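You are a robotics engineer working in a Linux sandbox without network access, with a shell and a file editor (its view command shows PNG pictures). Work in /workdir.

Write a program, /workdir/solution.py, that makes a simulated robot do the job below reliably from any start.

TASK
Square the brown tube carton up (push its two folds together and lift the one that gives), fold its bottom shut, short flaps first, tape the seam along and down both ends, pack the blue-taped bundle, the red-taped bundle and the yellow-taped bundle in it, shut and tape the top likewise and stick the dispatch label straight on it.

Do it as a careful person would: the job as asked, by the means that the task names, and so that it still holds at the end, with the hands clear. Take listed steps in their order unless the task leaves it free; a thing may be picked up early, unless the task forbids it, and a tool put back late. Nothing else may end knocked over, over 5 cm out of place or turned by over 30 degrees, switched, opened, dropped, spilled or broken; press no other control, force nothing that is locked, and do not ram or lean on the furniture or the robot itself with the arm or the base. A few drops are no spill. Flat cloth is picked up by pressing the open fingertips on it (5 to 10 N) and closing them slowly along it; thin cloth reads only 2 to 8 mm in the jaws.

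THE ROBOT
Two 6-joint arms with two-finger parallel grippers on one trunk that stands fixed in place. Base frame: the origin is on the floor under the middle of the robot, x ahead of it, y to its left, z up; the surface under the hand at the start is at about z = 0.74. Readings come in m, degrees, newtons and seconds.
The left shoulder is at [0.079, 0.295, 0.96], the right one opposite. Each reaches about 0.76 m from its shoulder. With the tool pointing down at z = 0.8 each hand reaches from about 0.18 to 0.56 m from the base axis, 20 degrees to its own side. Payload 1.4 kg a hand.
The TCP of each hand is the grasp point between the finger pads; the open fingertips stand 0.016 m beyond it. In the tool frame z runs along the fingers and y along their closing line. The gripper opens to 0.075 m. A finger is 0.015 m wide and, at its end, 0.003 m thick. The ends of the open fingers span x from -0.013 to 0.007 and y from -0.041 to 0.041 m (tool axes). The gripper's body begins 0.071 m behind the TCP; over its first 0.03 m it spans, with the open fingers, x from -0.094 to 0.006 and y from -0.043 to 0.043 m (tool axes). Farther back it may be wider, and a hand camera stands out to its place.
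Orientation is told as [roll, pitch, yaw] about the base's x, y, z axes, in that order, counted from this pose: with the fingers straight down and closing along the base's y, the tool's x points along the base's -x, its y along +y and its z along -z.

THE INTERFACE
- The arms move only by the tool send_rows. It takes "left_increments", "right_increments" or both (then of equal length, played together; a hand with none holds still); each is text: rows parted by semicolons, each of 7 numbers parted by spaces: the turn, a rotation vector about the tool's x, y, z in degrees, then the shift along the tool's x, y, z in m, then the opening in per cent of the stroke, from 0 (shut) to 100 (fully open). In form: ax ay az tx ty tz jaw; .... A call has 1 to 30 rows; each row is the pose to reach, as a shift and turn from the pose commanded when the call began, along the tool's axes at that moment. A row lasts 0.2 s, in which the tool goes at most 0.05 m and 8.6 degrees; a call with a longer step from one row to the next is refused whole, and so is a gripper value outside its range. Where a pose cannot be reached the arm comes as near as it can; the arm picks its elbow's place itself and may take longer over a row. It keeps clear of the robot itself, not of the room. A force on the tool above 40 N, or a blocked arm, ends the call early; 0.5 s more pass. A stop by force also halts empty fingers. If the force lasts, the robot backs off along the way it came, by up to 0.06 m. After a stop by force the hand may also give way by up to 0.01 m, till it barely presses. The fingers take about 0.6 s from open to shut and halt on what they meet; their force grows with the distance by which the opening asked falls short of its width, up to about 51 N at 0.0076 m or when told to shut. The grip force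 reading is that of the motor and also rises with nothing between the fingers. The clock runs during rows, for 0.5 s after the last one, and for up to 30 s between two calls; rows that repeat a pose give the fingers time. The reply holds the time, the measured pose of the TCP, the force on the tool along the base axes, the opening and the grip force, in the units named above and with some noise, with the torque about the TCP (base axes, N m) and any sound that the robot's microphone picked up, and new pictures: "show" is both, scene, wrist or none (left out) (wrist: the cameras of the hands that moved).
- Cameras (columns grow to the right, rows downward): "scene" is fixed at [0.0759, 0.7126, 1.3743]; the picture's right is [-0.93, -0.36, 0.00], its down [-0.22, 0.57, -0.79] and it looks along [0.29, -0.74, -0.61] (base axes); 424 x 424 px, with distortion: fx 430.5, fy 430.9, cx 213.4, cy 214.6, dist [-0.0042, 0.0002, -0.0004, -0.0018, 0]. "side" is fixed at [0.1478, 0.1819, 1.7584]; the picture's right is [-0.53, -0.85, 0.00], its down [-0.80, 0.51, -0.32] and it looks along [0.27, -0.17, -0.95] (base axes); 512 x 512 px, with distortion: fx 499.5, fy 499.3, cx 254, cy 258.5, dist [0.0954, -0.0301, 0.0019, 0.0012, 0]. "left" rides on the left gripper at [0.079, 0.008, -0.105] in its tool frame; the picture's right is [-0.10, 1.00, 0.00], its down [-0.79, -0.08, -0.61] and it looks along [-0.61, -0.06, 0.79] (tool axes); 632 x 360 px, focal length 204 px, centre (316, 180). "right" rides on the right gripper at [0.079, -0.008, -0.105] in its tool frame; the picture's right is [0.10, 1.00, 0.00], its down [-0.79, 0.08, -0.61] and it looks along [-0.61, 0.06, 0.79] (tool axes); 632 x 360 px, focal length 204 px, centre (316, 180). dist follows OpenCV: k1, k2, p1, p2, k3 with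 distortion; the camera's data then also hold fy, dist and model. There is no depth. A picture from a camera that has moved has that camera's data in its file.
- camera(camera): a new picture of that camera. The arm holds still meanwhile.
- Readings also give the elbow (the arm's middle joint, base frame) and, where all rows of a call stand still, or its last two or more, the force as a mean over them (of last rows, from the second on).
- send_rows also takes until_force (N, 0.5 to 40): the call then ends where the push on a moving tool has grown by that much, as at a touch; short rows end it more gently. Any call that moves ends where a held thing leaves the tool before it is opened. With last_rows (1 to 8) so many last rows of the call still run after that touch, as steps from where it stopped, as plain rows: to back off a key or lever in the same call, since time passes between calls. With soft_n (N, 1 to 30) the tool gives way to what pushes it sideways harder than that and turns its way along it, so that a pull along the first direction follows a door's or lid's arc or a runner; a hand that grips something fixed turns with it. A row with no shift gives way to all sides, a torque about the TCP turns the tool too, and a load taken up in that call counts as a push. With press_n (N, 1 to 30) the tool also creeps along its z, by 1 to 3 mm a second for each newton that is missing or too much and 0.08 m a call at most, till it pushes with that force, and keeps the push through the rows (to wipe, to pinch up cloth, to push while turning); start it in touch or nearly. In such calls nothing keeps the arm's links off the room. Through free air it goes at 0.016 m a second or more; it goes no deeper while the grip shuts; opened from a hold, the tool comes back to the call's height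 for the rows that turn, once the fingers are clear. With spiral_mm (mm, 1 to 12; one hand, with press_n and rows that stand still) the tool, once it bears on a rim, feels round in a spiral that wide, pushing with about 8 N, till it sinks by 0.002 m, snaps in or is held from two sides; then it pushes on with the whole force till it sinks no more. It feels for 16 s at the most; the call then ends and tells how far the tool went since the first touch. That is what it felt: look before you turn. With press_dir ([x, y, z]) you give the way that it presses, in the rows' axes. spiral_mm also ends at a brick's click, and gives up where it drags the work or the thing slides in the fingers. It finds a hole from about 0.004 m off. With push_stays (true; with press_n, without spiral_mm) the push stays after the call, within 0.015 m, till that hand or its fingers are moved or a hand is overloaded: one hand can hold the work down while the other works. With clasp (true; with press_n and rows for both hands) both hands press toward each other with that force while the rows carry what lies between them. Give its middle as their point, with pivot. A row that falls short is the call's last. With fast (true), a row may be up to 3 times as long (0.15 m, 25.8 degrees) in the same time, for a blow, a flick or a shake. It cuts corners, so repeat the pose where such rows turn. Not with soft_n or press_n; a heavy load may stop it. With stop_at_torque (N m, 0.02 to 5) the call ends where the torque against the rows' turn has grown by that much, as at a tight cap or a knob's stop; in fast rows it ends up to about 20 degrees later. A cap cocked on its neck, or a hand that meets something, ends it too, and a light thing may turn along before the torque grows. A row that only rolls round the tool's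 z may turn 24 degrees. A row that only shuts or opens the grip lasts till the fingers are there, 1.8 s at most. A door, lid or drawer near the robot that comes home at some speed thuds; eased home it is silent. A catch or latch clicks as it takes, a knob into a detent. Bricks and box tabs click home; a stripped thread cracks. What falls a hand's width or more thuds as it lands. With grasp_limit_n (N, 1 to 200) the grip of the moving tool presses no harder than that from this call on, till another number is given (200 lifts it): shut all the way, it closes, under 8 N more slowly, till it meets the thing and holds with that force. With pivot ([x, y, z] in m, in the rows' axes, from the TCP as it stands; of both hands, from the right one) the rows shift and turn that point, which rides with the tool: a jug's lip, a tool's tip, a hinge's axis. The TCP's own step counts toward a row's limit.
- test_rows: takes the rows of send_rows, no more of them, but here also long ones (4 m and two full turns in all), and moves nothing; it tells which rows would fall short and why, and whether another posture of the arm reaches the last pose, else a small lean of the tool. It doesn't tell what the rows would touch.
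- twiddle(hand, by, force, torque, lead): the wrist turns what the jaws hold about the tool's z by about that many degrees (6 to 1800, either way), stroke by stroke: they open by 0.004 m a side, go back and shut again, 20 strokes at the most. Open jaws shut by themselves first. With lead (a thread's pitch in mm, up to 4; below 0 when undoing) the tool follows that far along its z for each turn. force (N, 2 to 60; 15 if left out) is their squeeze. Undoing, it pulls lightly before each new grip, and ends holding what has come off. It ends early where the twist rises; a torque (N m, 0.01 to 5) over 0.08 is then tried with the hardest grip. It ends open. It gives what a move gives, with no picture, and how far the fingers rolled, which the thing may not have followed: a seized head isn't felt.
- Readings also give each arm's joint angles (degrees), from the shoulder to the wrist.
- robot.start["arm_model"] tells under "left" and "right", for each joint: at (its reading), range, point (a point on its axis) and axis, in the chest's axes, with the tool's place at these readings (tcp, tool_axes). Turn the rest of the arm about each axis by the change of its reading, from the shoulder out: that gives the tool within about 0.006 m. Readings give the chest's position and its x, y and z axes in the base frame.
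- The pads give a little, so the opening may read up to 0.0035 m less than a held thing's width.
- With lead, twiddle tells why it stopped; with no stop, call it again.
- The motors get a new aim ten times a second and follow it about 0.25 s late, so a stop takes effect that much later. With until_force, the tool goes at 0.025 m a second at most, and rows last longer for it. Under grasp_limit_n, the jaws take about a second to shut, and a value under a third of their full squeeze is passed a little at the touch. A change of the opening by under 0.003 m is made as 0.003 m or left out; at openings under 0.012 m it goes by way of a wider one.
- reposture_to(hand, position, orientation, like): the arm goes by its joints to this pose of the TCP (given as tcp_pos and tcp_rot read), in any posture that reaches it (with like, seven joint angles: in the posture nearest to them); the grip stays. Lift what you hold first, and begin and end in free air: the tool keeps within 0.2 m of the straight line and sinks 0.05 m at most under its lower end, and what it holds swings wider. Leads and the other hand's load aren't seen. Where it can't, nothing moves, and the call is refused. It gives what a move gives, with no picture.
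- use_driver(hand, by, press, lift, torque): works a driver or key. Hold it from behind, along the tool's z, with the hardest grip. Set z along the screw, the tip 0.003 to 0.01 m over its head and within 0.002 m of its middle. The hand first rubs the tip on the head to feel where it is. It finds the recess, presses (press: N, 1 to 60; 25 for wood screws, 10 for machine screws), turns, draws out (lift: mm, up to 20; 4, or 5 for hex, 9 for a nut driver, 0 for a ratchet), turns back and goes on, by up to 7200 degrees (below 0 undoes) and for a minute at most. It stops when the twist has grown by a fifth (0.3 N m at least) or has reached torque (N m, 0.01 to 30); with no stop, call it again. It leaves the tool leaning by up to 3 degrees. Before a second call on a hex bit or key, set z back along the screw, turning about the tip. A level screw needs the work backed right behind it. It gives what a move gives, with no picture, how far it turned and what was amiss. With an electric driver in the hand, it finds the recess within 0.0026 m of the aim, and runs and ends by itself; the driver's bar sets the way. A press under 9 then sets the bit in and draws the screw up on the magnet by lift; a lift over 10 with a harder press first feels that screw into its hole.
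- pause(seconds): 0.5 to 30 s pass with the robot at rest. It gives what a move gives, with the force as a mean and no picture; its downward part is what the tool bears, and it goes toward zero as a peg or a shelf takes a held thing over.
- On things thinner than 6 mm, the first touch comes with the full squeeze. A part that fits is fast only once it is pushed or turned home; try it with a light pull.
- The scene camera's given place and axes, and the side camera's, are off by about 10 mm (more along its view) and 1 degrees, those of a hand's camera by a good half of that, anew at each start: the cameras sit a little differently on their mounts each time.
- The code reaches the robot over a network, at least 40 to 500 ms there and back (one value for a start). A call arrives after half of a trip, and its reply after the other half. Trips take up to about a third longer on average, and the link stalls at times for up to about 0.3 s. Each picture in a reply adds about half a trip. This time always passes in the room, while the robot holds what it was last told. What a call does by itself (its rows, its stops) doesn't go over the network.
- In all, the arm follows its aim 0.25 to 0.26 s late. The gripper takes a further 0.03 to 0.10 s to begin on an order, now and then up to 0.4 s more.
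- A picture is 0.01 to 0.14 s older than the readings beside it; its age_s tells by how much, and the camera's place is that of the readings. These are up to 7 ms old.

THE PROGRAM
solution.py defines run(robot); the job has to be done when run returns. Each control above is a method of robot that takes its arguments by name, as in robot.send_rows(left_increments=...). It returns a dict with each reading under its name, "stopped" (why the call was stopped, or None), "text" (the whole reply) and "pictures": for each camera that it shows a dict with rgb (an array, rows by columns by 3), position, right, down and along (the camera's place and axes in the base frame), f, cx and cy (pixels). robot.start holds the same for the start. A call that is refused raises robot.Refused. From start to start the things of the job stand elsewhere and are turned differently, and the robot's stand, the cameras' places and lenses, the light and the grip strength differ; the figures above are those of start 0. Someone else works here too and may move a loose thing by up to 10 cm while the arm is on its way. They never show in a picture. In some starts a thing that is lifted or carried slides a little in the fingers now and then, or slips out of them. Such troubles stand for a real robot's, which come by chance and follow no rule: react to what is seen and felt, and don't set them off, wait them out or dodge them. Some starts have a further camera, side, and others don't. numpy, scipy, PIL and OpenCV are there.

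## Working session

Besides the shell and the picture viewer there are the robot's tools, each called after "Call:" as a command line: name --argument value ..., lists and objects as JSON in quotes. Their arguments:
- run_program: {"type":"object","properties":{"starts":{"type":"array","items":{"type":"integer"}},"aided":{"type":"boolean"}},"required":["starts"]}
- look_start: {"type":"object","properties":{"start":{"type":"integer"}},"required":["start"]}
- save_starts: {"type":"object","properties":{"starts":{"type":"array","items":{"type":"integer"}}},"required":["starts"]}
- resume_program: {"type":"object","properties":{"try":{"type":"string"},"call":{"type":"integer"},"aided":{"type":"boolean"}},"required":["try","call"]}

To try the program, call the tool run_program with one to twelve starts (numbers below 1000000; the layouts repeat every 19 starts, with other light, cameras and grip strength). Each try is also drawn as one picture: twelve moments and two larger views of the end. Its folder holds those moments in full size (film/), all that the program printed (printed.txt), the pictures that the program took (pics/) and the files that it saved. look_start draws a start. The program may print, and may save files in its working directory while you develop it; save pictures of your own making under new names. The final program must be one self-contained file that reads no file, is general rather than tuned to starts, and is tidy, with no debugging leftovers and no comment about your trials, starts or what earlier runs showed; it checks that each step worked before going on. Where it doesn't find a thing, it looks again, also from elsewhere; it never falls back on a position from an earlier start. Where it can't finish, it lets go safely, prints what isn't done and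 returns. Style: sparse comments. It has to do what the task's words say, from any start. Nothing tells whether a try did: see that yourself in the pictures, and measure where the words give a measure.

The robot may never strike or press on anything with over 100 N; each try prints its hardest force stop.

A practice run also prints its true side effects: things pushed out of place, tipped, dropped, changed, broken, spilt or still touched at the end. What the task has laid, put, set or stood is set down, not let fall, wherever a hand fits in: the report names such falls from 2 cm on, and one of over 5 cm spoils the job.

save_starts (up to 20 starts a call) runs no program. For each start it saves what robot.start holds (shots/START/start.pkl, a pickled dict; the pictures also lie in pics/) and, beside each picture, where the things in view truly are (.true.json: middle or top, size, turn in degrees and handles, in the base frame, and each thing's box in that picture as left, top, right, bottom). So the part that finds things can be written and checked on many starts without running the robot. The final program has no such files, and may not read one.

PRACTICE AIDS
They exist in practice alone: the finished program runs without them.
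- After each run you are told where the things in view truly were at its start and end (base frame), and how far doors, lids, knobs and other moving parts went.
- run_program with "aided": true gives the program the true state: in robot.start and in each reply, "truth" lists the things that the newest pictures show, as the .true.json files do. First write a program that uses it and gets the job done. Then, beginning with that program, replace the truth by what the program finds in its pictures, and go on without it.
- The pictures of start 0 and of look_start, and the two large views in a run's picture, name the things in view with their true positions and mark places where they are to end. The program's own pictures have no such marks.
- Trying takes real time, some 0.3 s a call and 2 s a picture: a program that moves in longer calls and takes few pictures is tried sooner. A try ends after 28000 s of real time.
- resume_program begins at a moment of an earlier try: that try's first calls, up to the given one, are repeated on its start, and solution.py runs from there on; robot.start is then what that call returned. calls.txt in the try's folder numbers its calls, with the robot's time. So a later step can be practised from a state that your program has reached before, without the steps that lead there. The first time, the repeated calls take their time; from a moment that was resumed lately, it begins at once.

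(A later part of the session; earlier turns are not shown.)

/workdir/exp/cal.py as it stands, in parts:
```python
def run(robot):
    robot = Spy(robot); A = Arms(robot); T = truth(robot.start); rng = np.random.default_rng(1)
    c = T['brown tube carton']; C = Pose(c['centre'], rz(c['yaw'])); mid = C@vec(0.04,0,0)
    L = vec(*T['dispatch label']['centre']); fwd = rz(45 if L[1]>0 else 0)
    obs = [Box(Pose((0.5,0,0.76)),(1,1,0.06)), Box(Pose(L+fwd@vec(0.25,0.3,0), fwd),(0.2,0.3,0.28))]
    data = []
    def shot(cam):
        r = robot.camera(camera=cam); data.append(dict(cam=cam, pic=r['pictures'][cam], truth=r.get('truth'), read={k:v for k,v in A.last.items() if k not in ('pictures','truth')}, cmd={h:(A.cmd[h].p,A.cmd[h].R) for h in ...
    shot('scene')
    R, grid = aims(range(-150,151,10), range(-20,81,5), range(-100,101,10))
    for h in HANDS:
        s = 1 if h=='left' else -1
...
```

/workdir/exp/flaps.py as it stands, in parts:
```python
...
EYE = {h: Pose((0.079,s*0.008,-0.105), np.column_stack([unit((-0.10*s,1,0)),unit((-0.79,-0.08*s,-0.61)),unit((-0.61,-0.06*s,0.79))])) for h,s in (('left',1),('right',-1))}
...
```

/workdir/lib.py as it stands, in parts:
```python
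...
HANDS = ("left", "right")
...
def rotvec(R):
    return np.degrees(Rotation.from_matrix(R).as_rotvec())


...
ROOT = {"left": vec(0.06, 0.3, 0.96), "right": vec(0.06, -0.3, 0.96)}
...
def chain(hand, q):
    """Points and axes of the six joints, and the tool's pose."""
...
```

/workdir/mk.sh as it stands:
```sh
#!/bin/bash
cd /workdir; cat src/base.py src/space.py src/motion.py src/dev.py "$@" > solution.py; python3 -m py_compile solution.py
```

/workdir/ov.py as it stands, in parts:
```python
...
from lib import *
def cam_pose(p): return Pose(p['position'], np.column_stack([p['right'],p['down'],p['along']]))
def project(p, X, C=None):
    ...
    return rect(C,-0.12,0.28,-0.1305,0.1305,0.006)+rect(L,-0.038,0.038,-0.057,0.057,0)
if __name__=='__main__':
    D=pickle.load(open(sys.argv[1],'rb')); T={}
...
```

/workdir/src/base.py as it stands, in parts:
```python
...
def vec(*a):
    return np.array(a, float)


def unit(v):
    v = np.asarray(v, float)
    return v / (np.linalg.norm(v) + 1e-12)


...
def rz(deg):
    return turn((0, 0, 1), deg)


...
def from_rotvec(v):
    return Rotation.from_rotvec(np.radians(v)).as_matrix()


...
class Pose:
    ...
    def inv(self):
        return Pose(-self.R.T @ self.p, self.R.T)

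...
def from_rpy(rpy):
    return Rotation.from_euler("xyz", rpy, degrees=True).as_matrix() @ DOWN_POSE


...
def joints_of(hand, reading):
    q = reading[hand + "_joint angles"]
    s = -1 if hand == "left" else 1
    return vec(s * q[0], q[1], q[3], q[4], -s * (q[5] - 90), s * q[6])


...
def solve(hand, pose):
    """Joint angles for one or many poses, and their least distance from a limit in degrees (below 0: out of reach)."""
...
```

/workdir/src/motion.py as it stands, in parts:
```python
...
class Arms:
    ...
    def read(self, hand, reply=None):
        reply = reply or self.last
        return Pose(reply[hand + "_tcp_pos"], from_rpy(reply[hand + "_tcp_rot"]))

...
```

View /workdir/v/m.png

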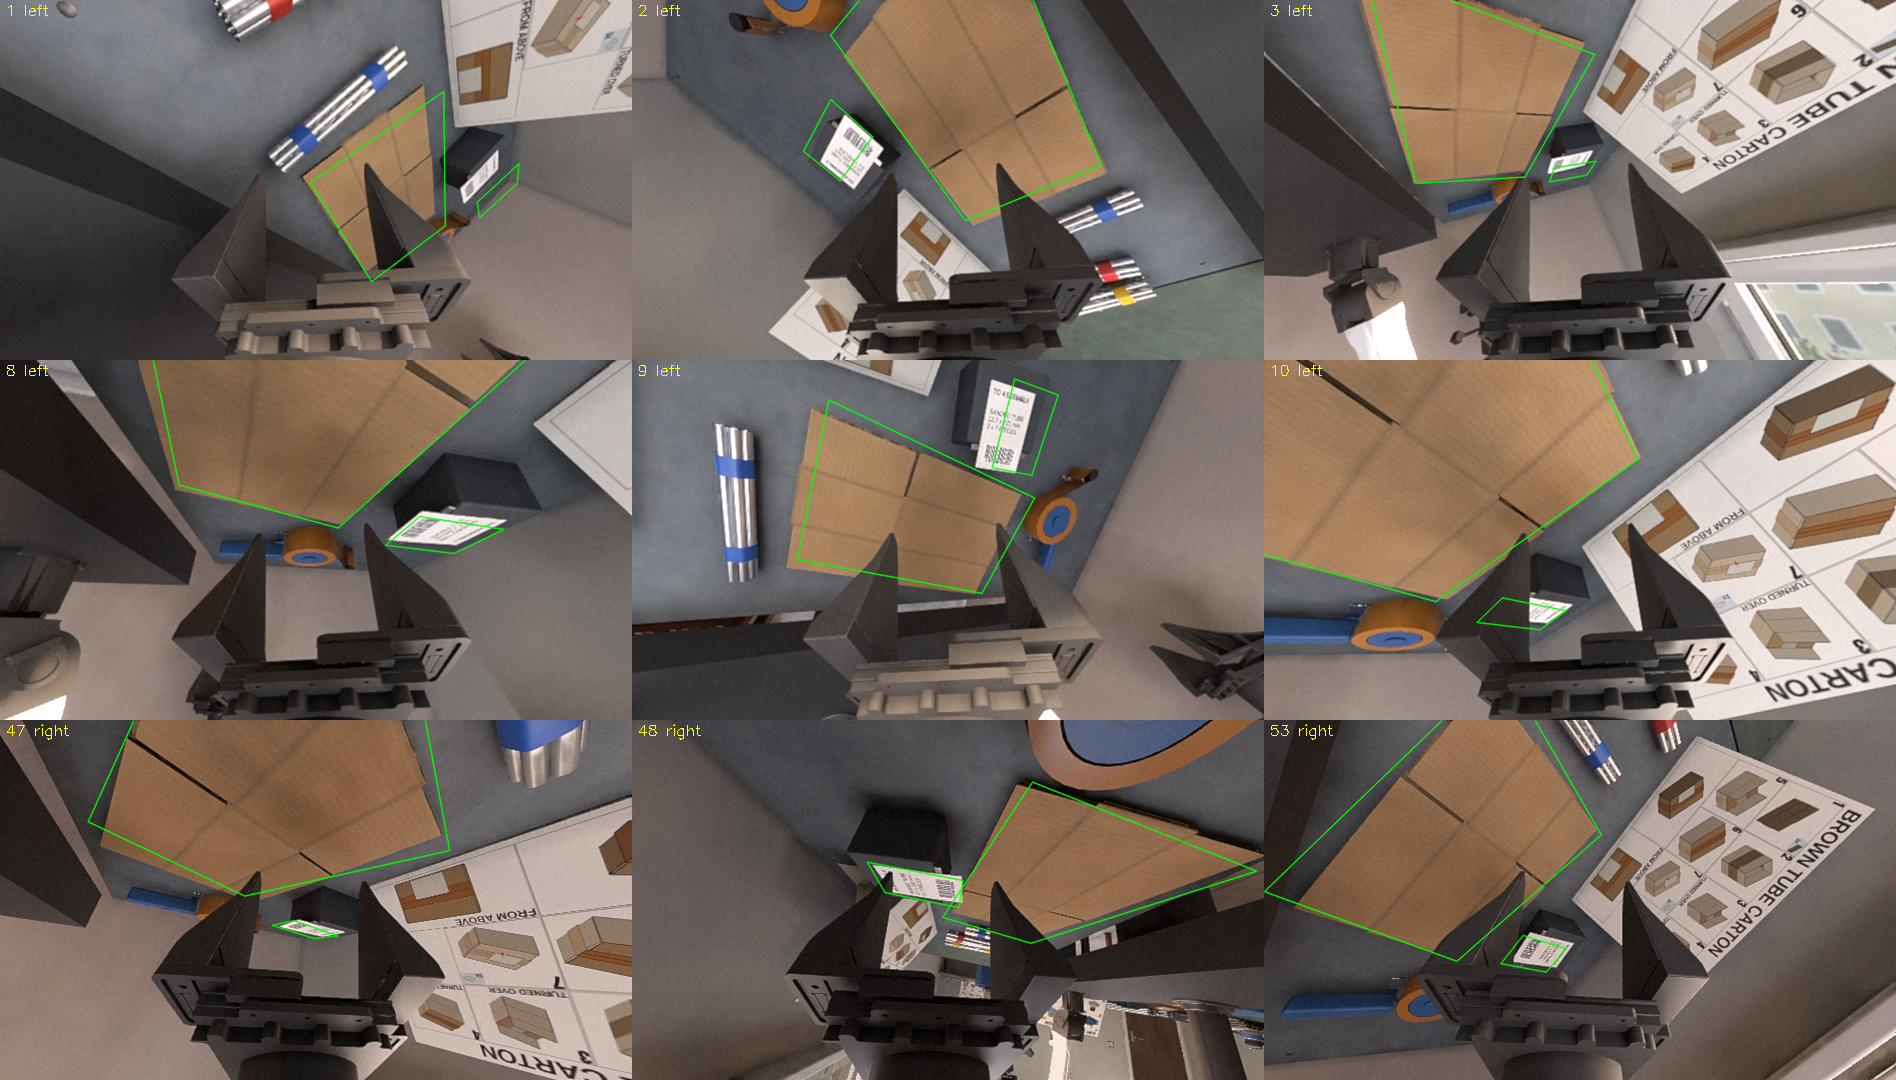

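```bash
cd /workdir
cat > src/sight.py <<'E'


# ---------------------------------------------------------------- sight

def slab(pose, low, high):
    return pose @ np.array([(x, y, z) for x in (low[0], high[0]) for y in (low[1], high[1]) for z in (low[2], high[2])])


def drum(pose, radius, low, high, sides=16):
    a = np.arange(sides) * 2 * np.pi / sides
    return pose @ np.array([(radius * math.cos(t), radius * math.sin(t), z) for t in a for z in (low, high)])


def hand_solids(width):
    """The gripper as its own camera sees it, in tool axes."""
    fingers = [np.array([(x, s * (width / 2 + y), z) for x, y, z in (
        (0.007, 0, 0.016), (-0.010, 0, 0.016), (0.007, 0.004, 0.016), (0.008, 0, -0.072), (0.008, 0.031, -0.05),
        (0.008, 0.031, -0.072), (-0.06, 0, -0.05), (-0.06, 0.031, -0.05))]) for s in (1, -1)]
    return fingers + [slab(Pose(), (-0.09, -0.05, -0.12), (0.009, 0.05, -0.062))]


class View:
    """A picture, the place of its camera, and what of the robot may hide things in it."""

    def __init__(self, picture, pose, solids=(), balls=()):
        self.rgb = picture["rgb"].astype(np.float32)
        self.pose, self.solids, self.balls = pose, solids, balls
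        self.focal = vec(picture["f"], picture.get("fy", picture["f"]))
        self.centre = vec(picture["cx"], picture["cy"])
        self.dist = picture.get("dist")
        self.size = self.rgb.shape[:2]
        self.maps = {}

    def project(self, points, pose=None):
        pose = pose or self.pose
        local = (points - pose.p) @ pose.R
        xy = local[..., :2] / np.maximum(local[..., 2:], 0.005)
        if self.dist is not None:
            k1, k2, p1, p2, k3 = self.dist
            x, y = xy[..., 0], xy[..., 1]
            r = np.minimum(x * x + y * y, 0.7)
            grow = 1 + r * (k1 + r * (k2 + r * k3))
            xy = np.stack([x * grow + 2 * p1 * x * y + p2 * (r + 2 * x * x), y * grow + p1 * (r + 2 * y * y) + 2 * p2 * x * y], -1)
        return xy * self.focal + self.centre

    def depth(self, points):
        return (points - self.pose.p) @ self.pose.R[:, 2]

    def paint(self, solids):
        mask = np.zeros(self.size, np.uint8)
        for solid in solids:
            depth = self.depth(solid) - 0.01
            if (depth < 0).any():
                cuts = [a + (b - a) * da / (da - db) for a, da in zip(solid, depth) for b, db in zip(solid, depth) if da > 0 > db]
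                solid = np.array([*solid[depth > 0], *cuts])
            if len(solid):
                cv2.fillConvexPoly(mask, cv2.convexHull(np.int32(self.project(solid) * 16)), 1, shift=4)
        return mask

    def hidden(self, depth):
        mask = self.paint(self.solids)
        for *centre, radius in self.balls:
            d = self.depth(vec(*centre))
            if 0.02 < d < depth:
                spot = np.clip(self.project(vec(*centre)), -3000, 3000)
                slant = np.linalg.norm(centre - self.pose.p) / d
                cv2.circle(mask, tuple(spot.astype(int)), int(min(radius * slant * self.focal[0] / d, 1000)), 1, -1)
        return cv2.dilate(mask, np.ones((9, 9), np.uint8))

    def tint(self, colour):
        """For each pixel, how surely it has that colour."""
        if colour not in self.maps:
            r, g, b = np.moveaxis(cv2.GaussianBlur(self.rgb, (0, 0), 0.7), -1, 0)
            self.maps[colour] = np.clip(TINTS[colour](r, g, b, r + g + b + 30), 0, 1).astype(np.float32)
        return self.maps[colour]


TINTS = {
    "card": lambda r, g, b, s: ((r - b) / s - 0.08) / 0.09,
    "white": lambda r, g, b, s: (np.minimum(r, b) - 110) / 70,
}


def pick(image, spots, outside=0.0):
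    spots = np.float32(spots)
    return cv2.remap(image, spots[..., 0], spots[..., 1], cv2.INTER_LINEAR, borderValue=outside)


def outline(view, solids, step=4.0):
    """Points on the outline of some convex solids: two corners, the share between them, and the outward normal."""
    first, found = 0, []
    for solid in solids:
        spots = view.project(solid)
        if (view.depth(solid) > 0.02).all():
            hull = cv2.convexHull(np.float32(spots), returnPoints=False).ravel()
            for i, j in zip(hull, np.roll(hull, -1)):
                along = spots[j] - spots[i]
                length = np.linalg.norm(along)
                count = min(int(length / step + 0.6), 150)
                found += [(first + i, first + j, (k + 0.5) / count, along[1] / length, -along[0] / length) for k in range(count)]
        first += len(solid)
    found = np.array(found).reshape(-1, 5)
    if not len(found):
        return found
    points = between(np.vstack(solids), found)
    spots = view.project(points)
    covered = pick(view.paint(solids).astype(np.float32), (spots + 2.5 * found[:, 3:])[None])[0] > 0.3
    masked = pick(view.hidden(view.depth(points).mean() + 0.03).astype(np.float32), spots[None], 1.0)[0] > 0
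    inside = ((spots > 3) & (spots < vec(*view.size[::-1]) - 4)).all(1)
    return found[inside & ~covered & ~masked]


def between(corners, samples):
    a, b = corners[samples[:, 0].astype(int)], corners[samples[:, 1].astype(int)]
    return a + samples[:, 2:3] * (b - a)


def seek(view, colour, spots, normals, reach):
    """How far along each normal the colour ends, and how clearly."""
    t = np.arange(-reach - 3, reach + 3.01, 0.5)
    profile = pick(view.tint(colour), spots[:, None] + t[:, None] * normals[:, None], np.nan)
    side = 6 if reach > 5 else 4
    step = cv2.filter2D(profile, -1, np.float32([[1] * side + [0] + [-1] * side]) / side)
    step = np.nan_to_num(step[:, 6:-6])
    best = (step * (1 - 0.3 * (t[6:-6] / reach) ** 2)).argmax(1)
    shift, clear = t[6:-6][best], step[np.arange(len(best)), best]
    t = np.arange(-2.5, 2.51, 0.5)
    colours = pick(view.rgb, spots[:, None] + (shift[:, None] + t)[..., None] * normals[:, None])
    inner, outer = colours[:, :2].mean(1), colours[:, -2:].mean(1)
    share = np.einsum("ntc,nc->nt", colours - outer[:, None], inner - outer) / (((inner - outer) ** 2).sum(1)[:, None] + 1)
    return shift + 0.5 * (np.clip(share, 0, 1).sum(1) - len(t) / 2), clear


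def adjust(world, start, spread, views, reaches=(24, 12, 6, 3)):
    """Fits a model's outlines to pictures. world(values) gives solids by colour and the cameras' poses."""
    start, spread = np.array(start, float), np.array(spread, float)
    x = np.zeros(len(start))
    for reach in reaches:
        shapes, poses = world(start + x * spread)
        marks, tried = [], 0
        for k, view in enumerate(views):
            view.pose = poses[k] if poses else view.pose
            for n, (colour, solids) in enumerate(shapes):
                samples = outline(view, solids)
                if len(samples):
                    spots = view.project(between(np.vstack(solids), samples))
                    shift, clear = seek(view, colour, spots, samples[:, 3:], reach)
                    good = clear > 0.4
                    marks.append((k, n, samples[good], ((spots * samples[:, 3:]).sum(1) + shift)[good]))
                    tried += len(samples)

        def misses(x):
            shapes, poses = world(start + x * spread)
            corners = [np.vstack(solids) for _, solids in shapes]
            return np.concatenate([np.zeros(0)] + [
                (views[k].project(between(corners[n], samples), poses and poses[k]) * samples[:, 3:]).sum(1) - aim
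                for k, n, samples, aim in marks])

        miss = misses(x)
        slope = np.column_stack([(misses(x + d) - miss) / 0.001 for d in 0.001 * np.eye(len(x))])
        change = np.zeros(len(x))
        for scale in np.geomspace(reach, max(reach / 6, 0.7), 8):
            weight = 1 / (1 + ((miss + slope @ change) / scale) ** 2) ** 2 / (3 * scale) ** 2
            normal = slope.T @ (slope * weight[:, None]) + np.eye(len(x))
            change = -np.linalg.solve(normal, slope.T @ (weight * miss) + x)
        x = x + change
    miss = misses(x)
    return Fit(start + x * spread, np.linalg.inv(normal) * np.outer(spread, spread), (np.abs(miss) < 1.5).sum(), tried, miss)


class Fit:
    def __init__(self, values, covariance, matched, tried, miss):
        self.values, self.covariance, self.matched, self.miss = values, covariance, matched, miss
        self.share = matched / max(tried, 1)
        self.doubt = np.sqrt(np.diag(covariance))
E
cat > study.py <<'E'
import pickle,sys
exec(open('src/base.py').read()+open('src/space.py').read()+open('src/sight.py').read())
np.set_printoptions(precision=2, suppress=True, linewidth=200)
CARD=0.0036
def flat(C, th=2, g=(0.1305,0.1245,0.004)):
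    c,s=math.cos(math.radians(th)),math.sin(math.radians(th))
    P=[vec(-0.12,0,0),vec(0.12,0,0),vec(0.12+0.16*c,0,0.16*s),vec(-0.12+0.16*c,0,0.16*s)]; out=[]
    for k in range(4):
        a,b=P[k],P[(k+1)%4]; x=unit(b-a); L=np.linalg.norm(b-a); F=C@Pose(a,np.column_stack([x,(0,1,0),np.cross(x,(0,1,0))]))
        out+= [slab(F,(0,-0.0505,-CARD),(L,0.0505,0)), slab(F,(g[2],-g[k%2],-CARD),(L-g[2],g[k%2],0))]
    return out
def cam_pose(p): return Pose(p['position'], np.column_stack([p['right'],p['down'],p['along']]))
def rd(d,h): return Pose(d['read'][h+'_tcp_pos'], from_rpy(d['read'][h+'_tcp_rot']))
def ortho(P):
    u,_,v=np.linalg.svd(P.R); return Pose(P.p,u@v)
def nudge(v): return Pose(v[:3],from_rotvec(v[3:6]))
def load(run):
    D=pickle.load(open(run+'/cal.pkl','rb')); T={}
    for d in D['data']: T.update({t['name']:t for t in d['truth']})
    return D,T
def show(v,shapes,name):
    im=np.uint8(v.rgb[...,::-1]).copy(); im[v.hidden(0.4)>0]//=2
    im=cv2.resize(im,None,fx=1,fy=1)
    for col,sol in shapes:
        s=outline(v,sol)
        for p in v.project(between(np.vstack(sol),s)): cv2.circle(im,tuple(np.round(p).astype(int)),0,(0,255,0),-1)
    cv2.putText(im,name,(5,15),0,0.5,(0,255,255)); return im
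if __name__=='__main__':
    run=sys.argv[1]; D,T=load(run); c=T['brown tube carton']; l=T['dispatch label']
    C=Pose((*c['centre'][:2],0.7436),rz(c['yaw'])); L=Pose((*l['centre'][:2],0.8152),rz(l['yaw']))
    shapes=[('card',flat(C)),('white',[slab(L,(-0.038,-0.057,0),(0.038,0.057,0.0001))])]
    out=[]; ims=[]
    for i,d in enumerate(D['data']):
        h=d['cam']
        if h=='scene': continue
        P=ortho(cam_pose(d['pic'])); tool=rd(d,h)
        v=View(d['pic'],P,[tool@s for s in hand_solids(0.075)]); M=P.inv()@tool
        def world(x): return shapes,[P@nudge(x)]
        x=np.zeros(6)
        for rs in ((30,20),(12,6),(3,3)):
            v.solids=[P@nudge(x)@M@s for s in hand_solids(0.075)]
            f=adjust(lambda y:(shapes[:1] if rs[0]>20 else shapes,[P@nudge(y)]),x,[0.01]*3+[3]*3,[v],rs); x=f.values
        v.pose=P@nudge(x); v.solids=[v.pose@M@s for s in hand_solids(0.075)]
        print(i,h,joints_of(h,d['read']).round(),x[:3]*1000,x[3:],f.matched,'%.2f'%f.share,'%.2f'%np.median(np.abs(f.miss)),(f.doubt*[1000,1000,1000,1,1,1]))
        out.append((i,x,f.covariance,f.share)); ims.append(show(v,shapes,str(i)))
    pickle.dump(out,open(run+'/poses.pkl','wb'))
    cv2.imwrite('v/m.png',np.vstack([np.hstack(ims[i:i+3]) for i in (0,6,40)]))
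E
time python3 study.py runs/086_start0 | head -44
```

```text
1 left [-48. -28. 153.  32.  11.  74.] [-2.86  4.17 -6.04] [-0.97  2.71  2.76] 168 0.94 0.43 [3.65 4.87 4.15 0.82 0.52 0.41]
2 left [-48.  40.  54.  75. -10. -98.] [ -0.86 -18.78  -9.78] [-0.14 -2.03  0.26] 220 0.85 0.32 [4.38 3.22 1.03 0.48 0.57 0.23]
3 left [-36.  -4. 112.  38.  -3.  33.] [-6.42 -1.88 -4.21] [-2.7   1.14  2.7 ] 246 0.91 0.49 [3.73 3.06 1.49 0.45 0.39 0.36]
4 left [-51.   0. 126.  30. -18.  75.] [ 7.35  4.4  -1.58] [0.05 0.89 3.98] 225 0.95 0.48 [3.74 1.79 1.73 0.28 0.42 0.34]
6 left [-51.   2. 125.  30. -18.  75.] [ 7.5   4.27 -0.93] [0.18 0.83 3.9 ] 230 0.98 0.54 [3.51 1.75 1.75 0.28 0.4  0.32]
7 left [-52.   1. 125.  29. -18.  74.] [7.94 5.31 0.61] [-0.16  0.64  3.98] 221 0.95 0.49 [3.8  1.74 1.59 0.27 0.44 0.33]
8 left [-57.  49.  57.  50.  -9.  11.] [ -6.1  -11.6    2.37] [-2.73  0.36  2.75] 209 0.94 0.19 [1.73 1.71 1.04 0.33 0.28 0.17]
9 left [-53.  37.  55.  68.   4. 108.] [13.19  2.71 -0.09] [0.69 1.22 2.93] 257 0.93 0.37 [3.23 2.36 0.8  0.33 0.38 0.28]
10 left [-46.  54.  49.  68.  12.  -5.] [-10.94  -8.34  -7.04] [-2.31 -0.36  1.37] 234 0.94 0.36 [2.76 4.26 2.17 0.73 0.47 0.31]
11 left [ -54.   33.   60.   78.    2. -104.] [ -5.09 -17.67 -13.64] [ 0.16 -1.32 -0.29] 213 0.85 0.38 [4.79 3.8  1.34 0.53 0.6  0.3 ]
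13 left [ -54.   34.   59.   78.    2. -104.] [ -3.88 -17.68 -13.27] [ 0.16 -1.48 -0.3 ] 208 0.84 0.33 [4.68 3.7  1.32 0.52 0.59 0.3 ]
14 left [ -55.   32.   60.   78.    2. -104.] [ -2.55 -18.37 -14.44] [ 0.39 -1.66 -0.15] 208 0.82 0.39 [4.86 3.97 1.46 0.54 0.61 0.29]
15 left [-63.  43.  50.  53.  20.  43.] [-7.27  2.18  2.4 ] [-1.58  1.3   2.29] 215 0.94 0.22 [3.68 2.66 2.41 0.4  0.53 0.31]
16 left [-46.  59.  48.  74. -20. -76.] [  0.24 -19.96  -3.99] [-1.32 -2.3   0.44] 169 0.91 0.32 [2.25 2.07 0.46 0.4  0.32 0.15]
17 left [-41.  52.  51.  72. -24.  98.] [ 4.05 -1.85  2.12] [0.82 1.05 4.45] 359 0.92 0.35 [1.07 0.9  0.46 0.2  0.18 0.11]
18 left [-44. -19. 136.  13.   3.  48.] [-2.75  3.33 -5.21] [-2.04  1.68  2.93] 197 0.88 0.46 [3.84 1.99 1.01 0.32 0.39 0.43]
20 left [-44. -19. 136.  14.   3.  47.] [-1.63  3.53 -6.32] [-1.77  1.78  2.67] 206 0.86 0.46 [4.11 2.96 1.13 0.38 0.39 0.58]
21 left [-44. -19. 135.  14.   3.  47.] [-5.41  2.31 -4.97] [-2.4   1.88  3.1 ] 195 0.94 0.40 [3.68 1.74 0.87 0.28 0.35 0.42]
22 left [-49.  52.  59.  72.  15.  90.] [ 4.1   1.   -1.07] [0.14 2.36 2.22] 187 0.99 0.19 [1.7  2.   1.25 0.45 0.35 0.2 ]
23 left [-45.  46.  68.  39. -12.   2.] [ -3.85 -11.98  -1.97] [-2.96 -0.27  2.59] 196 0.94 0.17 [2.19 2.09 2.04 0.38 0.37 0.18]
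24 left [-38.  30.  80.  66.   4.  12.] [-5.4  -7.71 -0.74] [-2.65  0.19  1.35] 214 0.88 0.42 [3.22 5.33 1.19 0.84 0.44 0.22]
25 left [-36.  36.  71.  51. -20.  90.] [ 1.4   4.81 -1.78] [0.71 1.36 4.74] 337 0.97 0.50 [1.42 2.01 0.6  0.29 0.2  0.18]
27 left [-35.  36.  71.  51. -20.  91.] [ 2.23  2.8  -3.36] [0.77 1.29 4.56] 323 0.96 0.55 [1.62 2.12 0.61 0.31 0.22 0.18]
28 left [-36.  35.  72.  50. -21.  90.] [ 2.25  4.18 -1.38] [0.53 1.27 4.74] 338 0.97 0.44 [1.32 2.1  0.61 0.3  0.19 0.18]
29 left [-66.  40.  81.  10.  28.  78.] [ 1.18  6.96 -2.13] [-0.53  1.62  2.6 ] 135 1.00 0.26 [2.81 3.94 1.9  0.55 0.59 0.59]
30 left [-33.  24.  73.  78. -24.  47.] [ 3.02 -6.5   3.05] [-1.82  0.58  3.13] 202 0.93 0.53 [5.6  3.65 1.11 0.41 0.52 0.74]
31 left [-60.  33.  63.  58.  14. -97.] [ -1.2  -15.43 -12.12] [ 0.26 -1.52 -0.45] 221 0.88 0.34 [3.24 3.65 1.81 0.53 0.43 0.25]
32 left [-37.  24. 102.  50.   9. -77.] [ -6.6  -10.12 -13.1 ] [-0.39 -0.94 -0.07] 143 0.86 0.37 [7.17 4.47 1.91 0.84 1.26 0.73]
34 left [-37.  24. 102.  51.   9. -76.] [ -6.84  -9.04 -12.07] [-0.42 -0.81 -0.12] 141 0.86 0.36 [7.   4.65 1.95 0.84 1.25 0.73]
35 left [-37.  23. 102.  51.   9. -76.] [ -7.47  -9.89 -12.71] [-0.28 -1.   -0.05] 144 0.81 0.40 [7.08 4.54 1.88 0.86 1.23 0.7 ]
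36 left [ -65.   45.   69.   25.   32. -102.] [  2.23  -8.55 -12.99] [ 0.84 -1.21 -0.67] 89 0.89 0.24 [4.96 5.82 4.9  0.95 0.95 0.37]
37 left [-59.  50.  56.  47. -15.  97.] [7.06 0.56 4.45] [0.68 0.74 3.7 ] 141 0.96 0.16 [3.71 3.95 1.71 0.64 0.6  0.37]
38 left [-75.  26.  91.  46.  11.  76.] [7.91 3.23 4.62] [-0.56  1.46  2.03] 167 0.85 0.29 [4.32 3.88 1.83 0.71 0.54 0.35]
39 left [ -55.   48.   48.   58.   31. -107.] [  1.38  -9.82 -18.74] [ 0.84 -0.85 -0.72] 155 0.84 0.23 [1.78 2.76 1.36 0.52 0.31 0.19]
41 left [ -55.   50.   48.   58.   32. -107.] [  1.65  -9.81 -15.78] [ 0.65 -0.7  -0.73] 153 0.85 0.20 [1.68 2.49 1.27 0.49 0.3  0.18]
42 left [ -55.   49.   47.   58.   31. -108.] [  2.17 -10.55 -19.12] [ 0.77 -0.87 -0.8 ] 174 0.91 0.34 [1.79 2.87 1.41 0.53 0.31 0.2 ]
43 left [-63.  39.  79.  42.  14.  -1.] [ -8.26 -12.07  -0.77] [-3.15  0.26  0.94] 162 0.92 0.15 [2.15 1.78 1.11 0.33 0.27 0.21]
44 left [-67.  -2. 138. -15.   6.  96.] [ 9.02 10.56 -1.5 ] [0.88 1.4  3.58] 186 0.90 0.31 [4.14 3.34 3.96 0.44 0.5  0.45]
45 right [ 6. 21. 86. 73. -1. 66.] [ 6.82  8.05 -8.25] [ 0.05 -1.57  5.31] 204 0.92 0.21 [3.39 3.01 1.75 0.57 0.52 0.23]
46 right [ 28.  13. 127.  -1.  39. -96.] [ 9.29 -1.57 -0.45] [-0.96 -1.26  3.59] 56 0.78 0.18 [5.54 7.59 4.16 1.11 1.05 0.91]
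47 right [ 53.  43.  72.  77. -28. 106.] [16.77 -0.88 -4.23] [-0.52 -3.45  4.73] 293 0.96 0.28 [1.05 1.84 0.59 0.32 0.18 0.16]
48 right [ -13.   28.   94.   54.   29. -102.] [ 17.5    1.63 -11.59] [-0.84 -4.09  2.77] 206 0.89 0.26 [1.62 1.37 1.2  0.26 0.3  0.12]
50 right [ -13.   27.   95.   54.   29. -102.] [ 16.96   1.47 -10.93] [-0.9  -3.94  2.76] 208 0.90 0.26 [1.64 1.37 1.16 0.25 0.3  0.12]
51 right [ -13.   26.   95.   54.   29. -102.] [ 18.09   1.61 -13.  ] [-0.77 -4.28  2.79] 211 0.93 0.25 [1.66 1.36 1.2  0.25 0.3  0.12]Exception ignored on flushing sys.stdout:
BrokenPipeError: [Errno 32] Broken pipe

real	0m2.535s
user	0m2.505s
sys	0m0.145s
```

View /workdir/v/m.png

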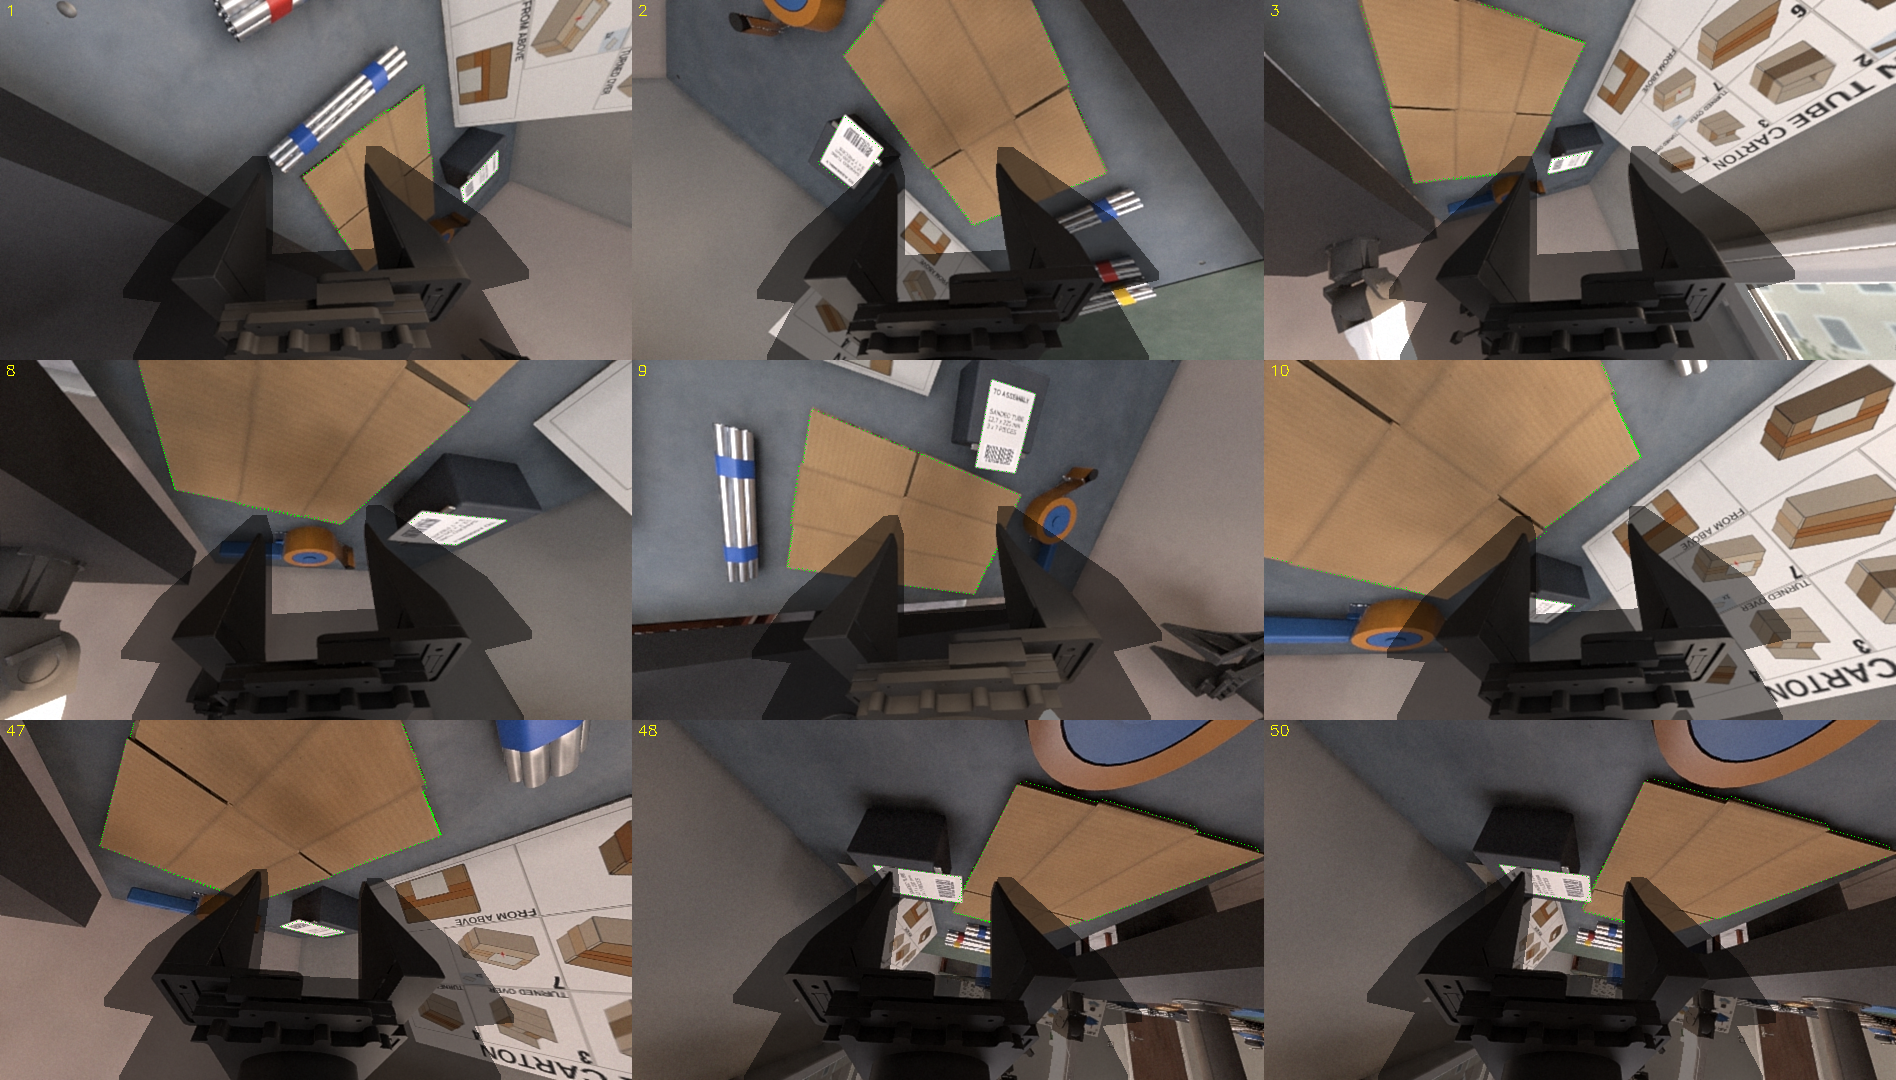

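```bash
cd /workdir; python3 study.py runs/086_start0 >/dev/null; python3 study.py runs/086_start6 > /dev/null; cat > reg.py <<'E'
from study import *
MASS=[(0.0,)]
def grav(h,q):
    pts,ax,P=chain(h,q)
    m=[(1.4,(pts[1]+pts[2])/2,2),(1.0,(pts[2]+pts[3])/2,3),(0.46,(pts[3]+pts[4])/2,4),(0.4,pts[4],5),(0.9,P@vec(-0.03,0,-0.1),6)]
    return np.array([sum(np.cross(ax[j],c-pts[j])@vec(0,0,-9.81*w) for w,c,n in m if j<n) for j in range(6)])
def model(h,d,x,kind):
    tool=rd(d,h); q=solve(h,tool)[0]; M=tool.inv()@ortho(cam_pose(d['pic'])); e=x[:6].copy(); k=12
    if 'g' in kind: e+=x[k:k+6]*grav(h,q); k+=6
    if 's' in kind: e+=x[k:k+6]*np.radians(q); k+=6
    if 'p' in kind: e+=x[k:k+6]*np.sin(np.radians(q))+x[k+6:k+12]*np.cos(np.radians(q)); k+=12
    if 'b' in kind: e+=x[k:k+6]*np.tanh(grav(h,q)/0.05); k+=6
    P=chain(h,q+e)[2]
    if 'r' in kind: P=Pose(ROOT[h])@nudge(x[k:k+6]*[.001,.001,.001,1,1,1])@Pose(-ROOT[h])@P; k+=6
    return P@M@nudge(x[6:12]*[.001,.001,.001,1,1,1])
for run in sys.argv[1:]:
    D,T=load(run); O=pickle.load(open(run+'/poses.pkl','rb'))
    for h in HANDS:
        obs=[(D['data'][i],x,np.linalg.cholesky(np.linalg.inv(c)).T) for i,x,c,s in O if D['data'][i]['cam']==h and s>0.75]
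        d=obs[0][0]; M=rd(d,h).inv()@ortho(cam_pose(d['pic'])); print(run,h,len(obs),'mount',M.p*1000,rotvec(EYE.R.T@M.R) if 0 else rotvec(M.R))
        for kind in ('','r','g','s','p','b','gr','gsr'):
            n=12+sum(dict(g=6,s=6,p=12,b=6,r=6)[k] for k in kind)
            def errs(x):
                r=[]
                for d,y,W in obs:
                    E=ortho(cam_pose(d['pic'])).inv()@model(h,d,x,kind); r.append(np.r_[E.p,rotvec(E.R)]-y)
                return np.array(r)
            pr=np.r_[[3]*6,[5]*3,[0.6]*3,[2]*(n-12)]
            s=least_squares(lambda x:np.r_[np.concatenate([3*W@e for e,(_,_,W) in zip(errs(x),obs)]),x/pr],np.zeros(n),loss='soft_l1',max_nfev=15)
            e=errs(s.x); print('  %-4s cost %6.0f'%(kind,s.cost),'rms',np.median(np.abs(e),0)*1.5*[1000,1000,1000,1,1,1],'\n        off',s.x[:6],'mount',s.x[6:12],'x',s.x[12:])
E
time python3 reg.py runs/086_start0 runs/086_start6
```

```text
runs/086_start0 left 38 mount [  78.64    7.75 -105.62] [-28.34 -31.31  91.86]
       cost   2839 rms [5.99 9.3  5.72 1.44 0.63 0.82] 
        off [-0.42 -0.09  0.55 -2.74 -0.95  0.6 ] mount [-0.1  -0.93 -3.87  0.97  0.35  1.  ] x []
  r    cost   1864 rms [4.1  5.26 2.48 0.62 0.55 0.45] 
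        off [-0.13  0.19  0.09 -3.32 -1.21  0.26] mount [-0.31 -1.54 -8.05  0.35  0.65  1.1 ] x [-5.77  2.93 -0.39  0.86 -0.53 -0.14]
  g    cost   2491 rms [ 5.14 11.85  6.9   1.88  0.8   1.06] 
        off [-0.31 -1.76 -0.57 -2.31 -1.06  0.8 ] mount [ 0.05 -0.69 -1.8   1.41  0.36  0.99] x [-0.    0.13  0.14  0.71  1.47 -0.29]
  s    cost   2449 rms [ 6.62 11.08  7.97  2.33  0.82  0.59] 
        off [-0.15 -0.32 -0.04 -0.65 -0.74  0.66] mount [ 0.09 -0.35 -0.56  1.29  0.47  0.88] x [ 0.49  0.59 -0.26 -0.95 -0.78  0.4 ]
  p    cost   2204 rms [ 6.82 12.34  6.81  1.99  0.97  0.65] 
        off [-0.15 -0.34 -0.18 -1.   -0.58  0.65] mount [ 0.05 -0.37 -0.62  1.33  0.38  0.92] x [ 0.45  0.81  0.27 -1.06 -1.03  0.51  0.3  -0.49  0.17  0.07 -0.57  0.21]
  b    cost   2729 rms [ 7.3  13.33  7.54  2.42  0.84  0.7 ] 
        off [-0.3   0.06 -0.31 -1.37 -1.2   0.53] mount [-0.09 -0.54 -1.08  1.38  0.37  1.11] x [-0.    0.06 -0.31 -0.01  0.57 -0.7 ]
  gr   cost   3792 rms [ 7.28 10.67  8.88  2.37  1.    1.31] 
        off [-0.41 -0.1  -0.18 -0.61 -0.35  0.55] mount [ 0.07 -0.27 -0.3   1.32  0.3   0.71] x [ 0.    0.07 -0.26  0.1   0.1  -0.06 -0.08  0.01 -0.08 -0.06  0.1  -0.41]
  gsr  cost   2813 rms [7.3  9.57 9.3  2.43 1.05 0.59] 
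        off [-0.15 -0.25 -0.14 -0.47 -0.49  0.6 ] mount [ 0.1  -0.28 -0.35  1.24  0.42  0.77] x [-0.    0.08 -0.17  0.1   0.05 -0.04  0.45  0.11 -0.04 -0.73 -0.43  0.49 -0.1   0.07 -0.04 -0.15  0.04 -0.15]
runs/086_start0 right 38 mount [  79.75   -8.54 -103.8 ] [-30.65 -27.59  81.05]
       cost   2555 rms [4.76 4.48 3.89 0.7  0.67 0.42] 
        off [-0.6  -0.86 -0.16  0.34  0.35  4.35] mount [ 1.94 -0.56 -2.84  0.03 -0.11  0.34] x []
  r    cost   2408 rms [5.15 5.22 3.87 0.69 0.57 0.32] 
        off [-0.42 -1.18 -0.39  0.31  0.8   4.05] mount [ 1.73 -0.27 -2.93 -0.13 -0.09  0.54] x [-1.04 -0.52  0.13 -0.71  0.27 -0.42]
  g    cost   3411 rms [12.22  4.23  7.71  0.93  1.44  0.65] 
        off [-0.67 -0.4  -0.2   0.28  0.37  2.58] mount [ 0.33 -0.06 -0.53  0.21 -0.48  2.01] x [ 0.   -0.02 -0.03  0.7   0.56 -0.01]
  s    cost   1345 rms [2.87 5.19 2.1  0.92 0.53 0.41] 
        off [-0.71 -1.21  1.35  2.8   0.63  5.55] mount [ 3.16 -0.94 -3.77  0.01  0.31 -0.99] x [-0.53  0.3  -0.98 -2.18 -1.49 -0.06]
  p    cost   2301 rms [8.02 5.81 3.72 1.05 1.05 0.49] 
        off [-0.22 -0.54  0.04  0.31  0.12  3.13] mount [ 0.83 -0.09 -0.78 -0.05 -0.42  1.42] x [ 0.33 -0.35 -0.11 -0.1  -1.66  0.19 -0.46 -0.46  0.23  0.8   0.08  0.4 ]
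  b    cost   2486 rms [8.4  5.55 5.47 0.8  1.   0.51] 
        off [-0.57 -0.47 -0.13  0.4   0.5   3.43] mount [ 1.08 -0.22 -1.2   0.18 -0.38  1.19] x [-0.   -0.47 -0.13  0.16  0.58 -0.26]
  gr   cost   3555 rms [9.18 4.97 6.48 1.04 1.11 0.8 ] 
        off [-0.29 -0.48 -0.16  0.18  0.51  3.08] mount [ 0.65 -0.18 -0.89  0.29 -0.63  1.7 ] x [-0.   -0.08  0.04  0.9   1.01 -0.04 -0.44 -0.09  0.03  0.04  0.26 -0.29]
  gsr  cost   3110 rms [11.35  2.25  7.09  0.68  0.99  0.53] 
        off [-0.45 -0.28 -0.05  0.4   0.31  2.84] mount [ 0.45  0.07 -0.45 -0.39 -0.68  1.84] x [ 0.   -0.01  0.05  0.59  0.62 -0.    0.7   0.17 -0.55  0.17 -1.33  0.09 -0.21  0.06  0.11  0.07 -0.04 -0.45]
runs/086_start6 left 38 mount [  79.6     8.29 -104.96] [-28.46 -31.37  91.8 ]
       cost   1147 rms [4.44 5.01 1.55 0.77 0.48 0.36] 
        off [-0.35  0.38  0.51 -0.84  1.27  1.03] mount [ 4.98 -4.18 -3.32 -0.04  0.35 -0.03] x []
  r    cost    907 rms [2.66 2.85 1.35 0.42 0.36 0.31] 
        off [-0.15  1.01  0.63 -0.71  0.95  2.36] mount [ 1.97 -3.01 -3.2   0.12  1.15 -1.16] x [-0.69 -0.69 -3.54 -0.33 -1.18 -0.15]
  g    cost   1698 rms [5.81 5.03 2.41 0.76 0.43 0.27] 
        off [ 0.03 -0.09 -0.06 -0.62  0.72  0.82] mount [ 0.32 -0.32 -0.29  0.79  0.65  0.63] x [ 0.    0.01  0.11  0.16 -0.04 -0.11]
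  s    cost    948 rms [2.86 3.34 2.09 0.49 0.45 0.3 ] 
        off [-0.95 -0.15  1.29 -0.35  1.15  2.15] mount [ 1.62 -1.33 -1.15  0.53  1.15 -0.9 ] x [-0.78  0.2  -0.26 -0.63 -0.15  0.14]
  p    cost   1287 rms [3.09 4.36 2.13 0.53 0.4  0.21] 
        off [-0.11 -0.03  0.34 -0.36  0.71  1.12] mount [ 0.71 -0.53 -0.51  0.66  0.82  0.07] x [-0.28  0.32  0.29 -0.46 -0.26  0.32 -0.55 -0.13  0.11  0.27  0.38 -0.03]
  b    cost   1174 rms [3.13 4.23 1.46 0.66 0.5  0.23] 
        off [-0.3   0.08  0.38 -0.99  1.18  1.93] mount [ 1.38 -1.1  -1.59  0.46  1.02 -0.66] x [ 0.    0.08  0.38  0.09 -0.09 -0.24]
  gr   cost   1708 rms [4.52 4.88 2.57 0.85 0.47 0.24] 
        off [-0.01 -0.03 -0.01 -0.41  0.56  0.67] mount [ 0.24 -0.24 -0.16  0.82  0.62  0.66] x [ 0.    0.01  0.08 -0.09 -0.02 -0.06  0.03  0.09 -0.07  0.25 -0.28 -0.01]
  gsr  cost   1674 rms [4.48 5.48 2.61 0.75 0.46 0.3 ] 
        off [-0.05 -0.02  0.   -0.18  0.54  0.55] mount [ 0.2  -0.17 -0.13  0.78  0.63  0.62] x [ 0.    0.03  0.05 -0.07 -0.03 -0.02 -0.06  0.01 -0.01 -0.2  -0.12  0.25  0.03  0.06 -0.03  0.25 -0.27 -0.05]
runs/086_start6 right 38 mount [  79.52   -8.42 -104.26] [-30.59 -27.73  81.16]
       cost   2153 rms [1.88 6.32 2.28 0.46 0.28 0.4 ] 
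        off [ 0.22  0.8   0.27  0.56 -1.52  2.02] mount [ 0.24 -0.49  4.56  0.38 -1.13  0.79] x []
  r    cost   1697 rms [3.66 7.81 3.01 0.94 0.4  0.56] 
        off [ 0.29  2.05  0.98  0.03 -1.31  1.89] mount [ 0.02 -0.16  1.87  0.19 -1.31  1.22] x [ 1.51  0.64 -0.62 -0.22 -1.6   0.3 ]
  g    cost   2907 rms [2.59 5.08 5.93 0.67 0.21 0.56] 
        off [-0.33  0.86 -0.   -0.59 -1.23  1.29] mount [-0.06 -0.05  0.62  0.16 -1.15  0.86] x [-0.   -0.05  0.28  0.06 -0.55  0.03]
  s    cost   1399 rms [1.92 3.26 3.04 0.49 0.43 0.37] 
        off [ 0.6   1.54  0.44 -0.34 -1.46  1.63] mount [ 0.    0.04  0.89  0.05 -1.17  1.09] x [-1.62 -0.82  0.03  0.24  0.4  -0.24]
  p    cost   1263 rms [2.56 3.1  2.81 0.62 0.61 0.33] 
        off [ 0.02  0.8   0.23  0.02 -0.73  1.68] mount [ 0.06  0.12  0.81  0.03 -1.16  1.  ] x [-1.6  -1.13 -0.1   0.09  0.39 -0.22  0.58  1.31  0.46  0.05 -0.75  0.03]
  b    cost   1746 rms [3.47 6.1  1.62 0.67 0.44 0.4 ] 
        off [ 0.02  0.16  0.33  0.42 -1.4   2.11] mount [ 0.36 -0.48  6.71  0.42 -1.06  0.5 ] x [ 0.    0.15  0.32  0.17 -0.27  0.32]
  gr   cost   1955 rms [2.73 7.72 4.8  0.79 0.35 0.59] 
        off [ 0.26  1.27 -0.08 -0.5  -1.21  1.74] mount [-0.05  0.01  1.19  0.09 -1.28  1.26] x [ 0.   -0.04  0.32 -0.19 -0.98  0.06  0.95  0.46 -0.36 -0.38 -0.9   0.26]
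  gsr  cost   1317 rms [2.31 3.63 2.22 0.62 0.4  0.34] 
        off [ 0.34  1.3  -0.1  -0.52 -1.34  1.62] mount [-0.12  0.1   0.89  0.13 -1.29  1.31] x [-0.    0.02  0.22  0.16 -0.27  0.   -1.31 -1.01 -0.24  0.24  0.66 -0.21  0.91  0.19 -0.33 -0.46 -0.09  0.34]
real	2m30.762s
user	2m30.803s
sys	0m0.084s
```

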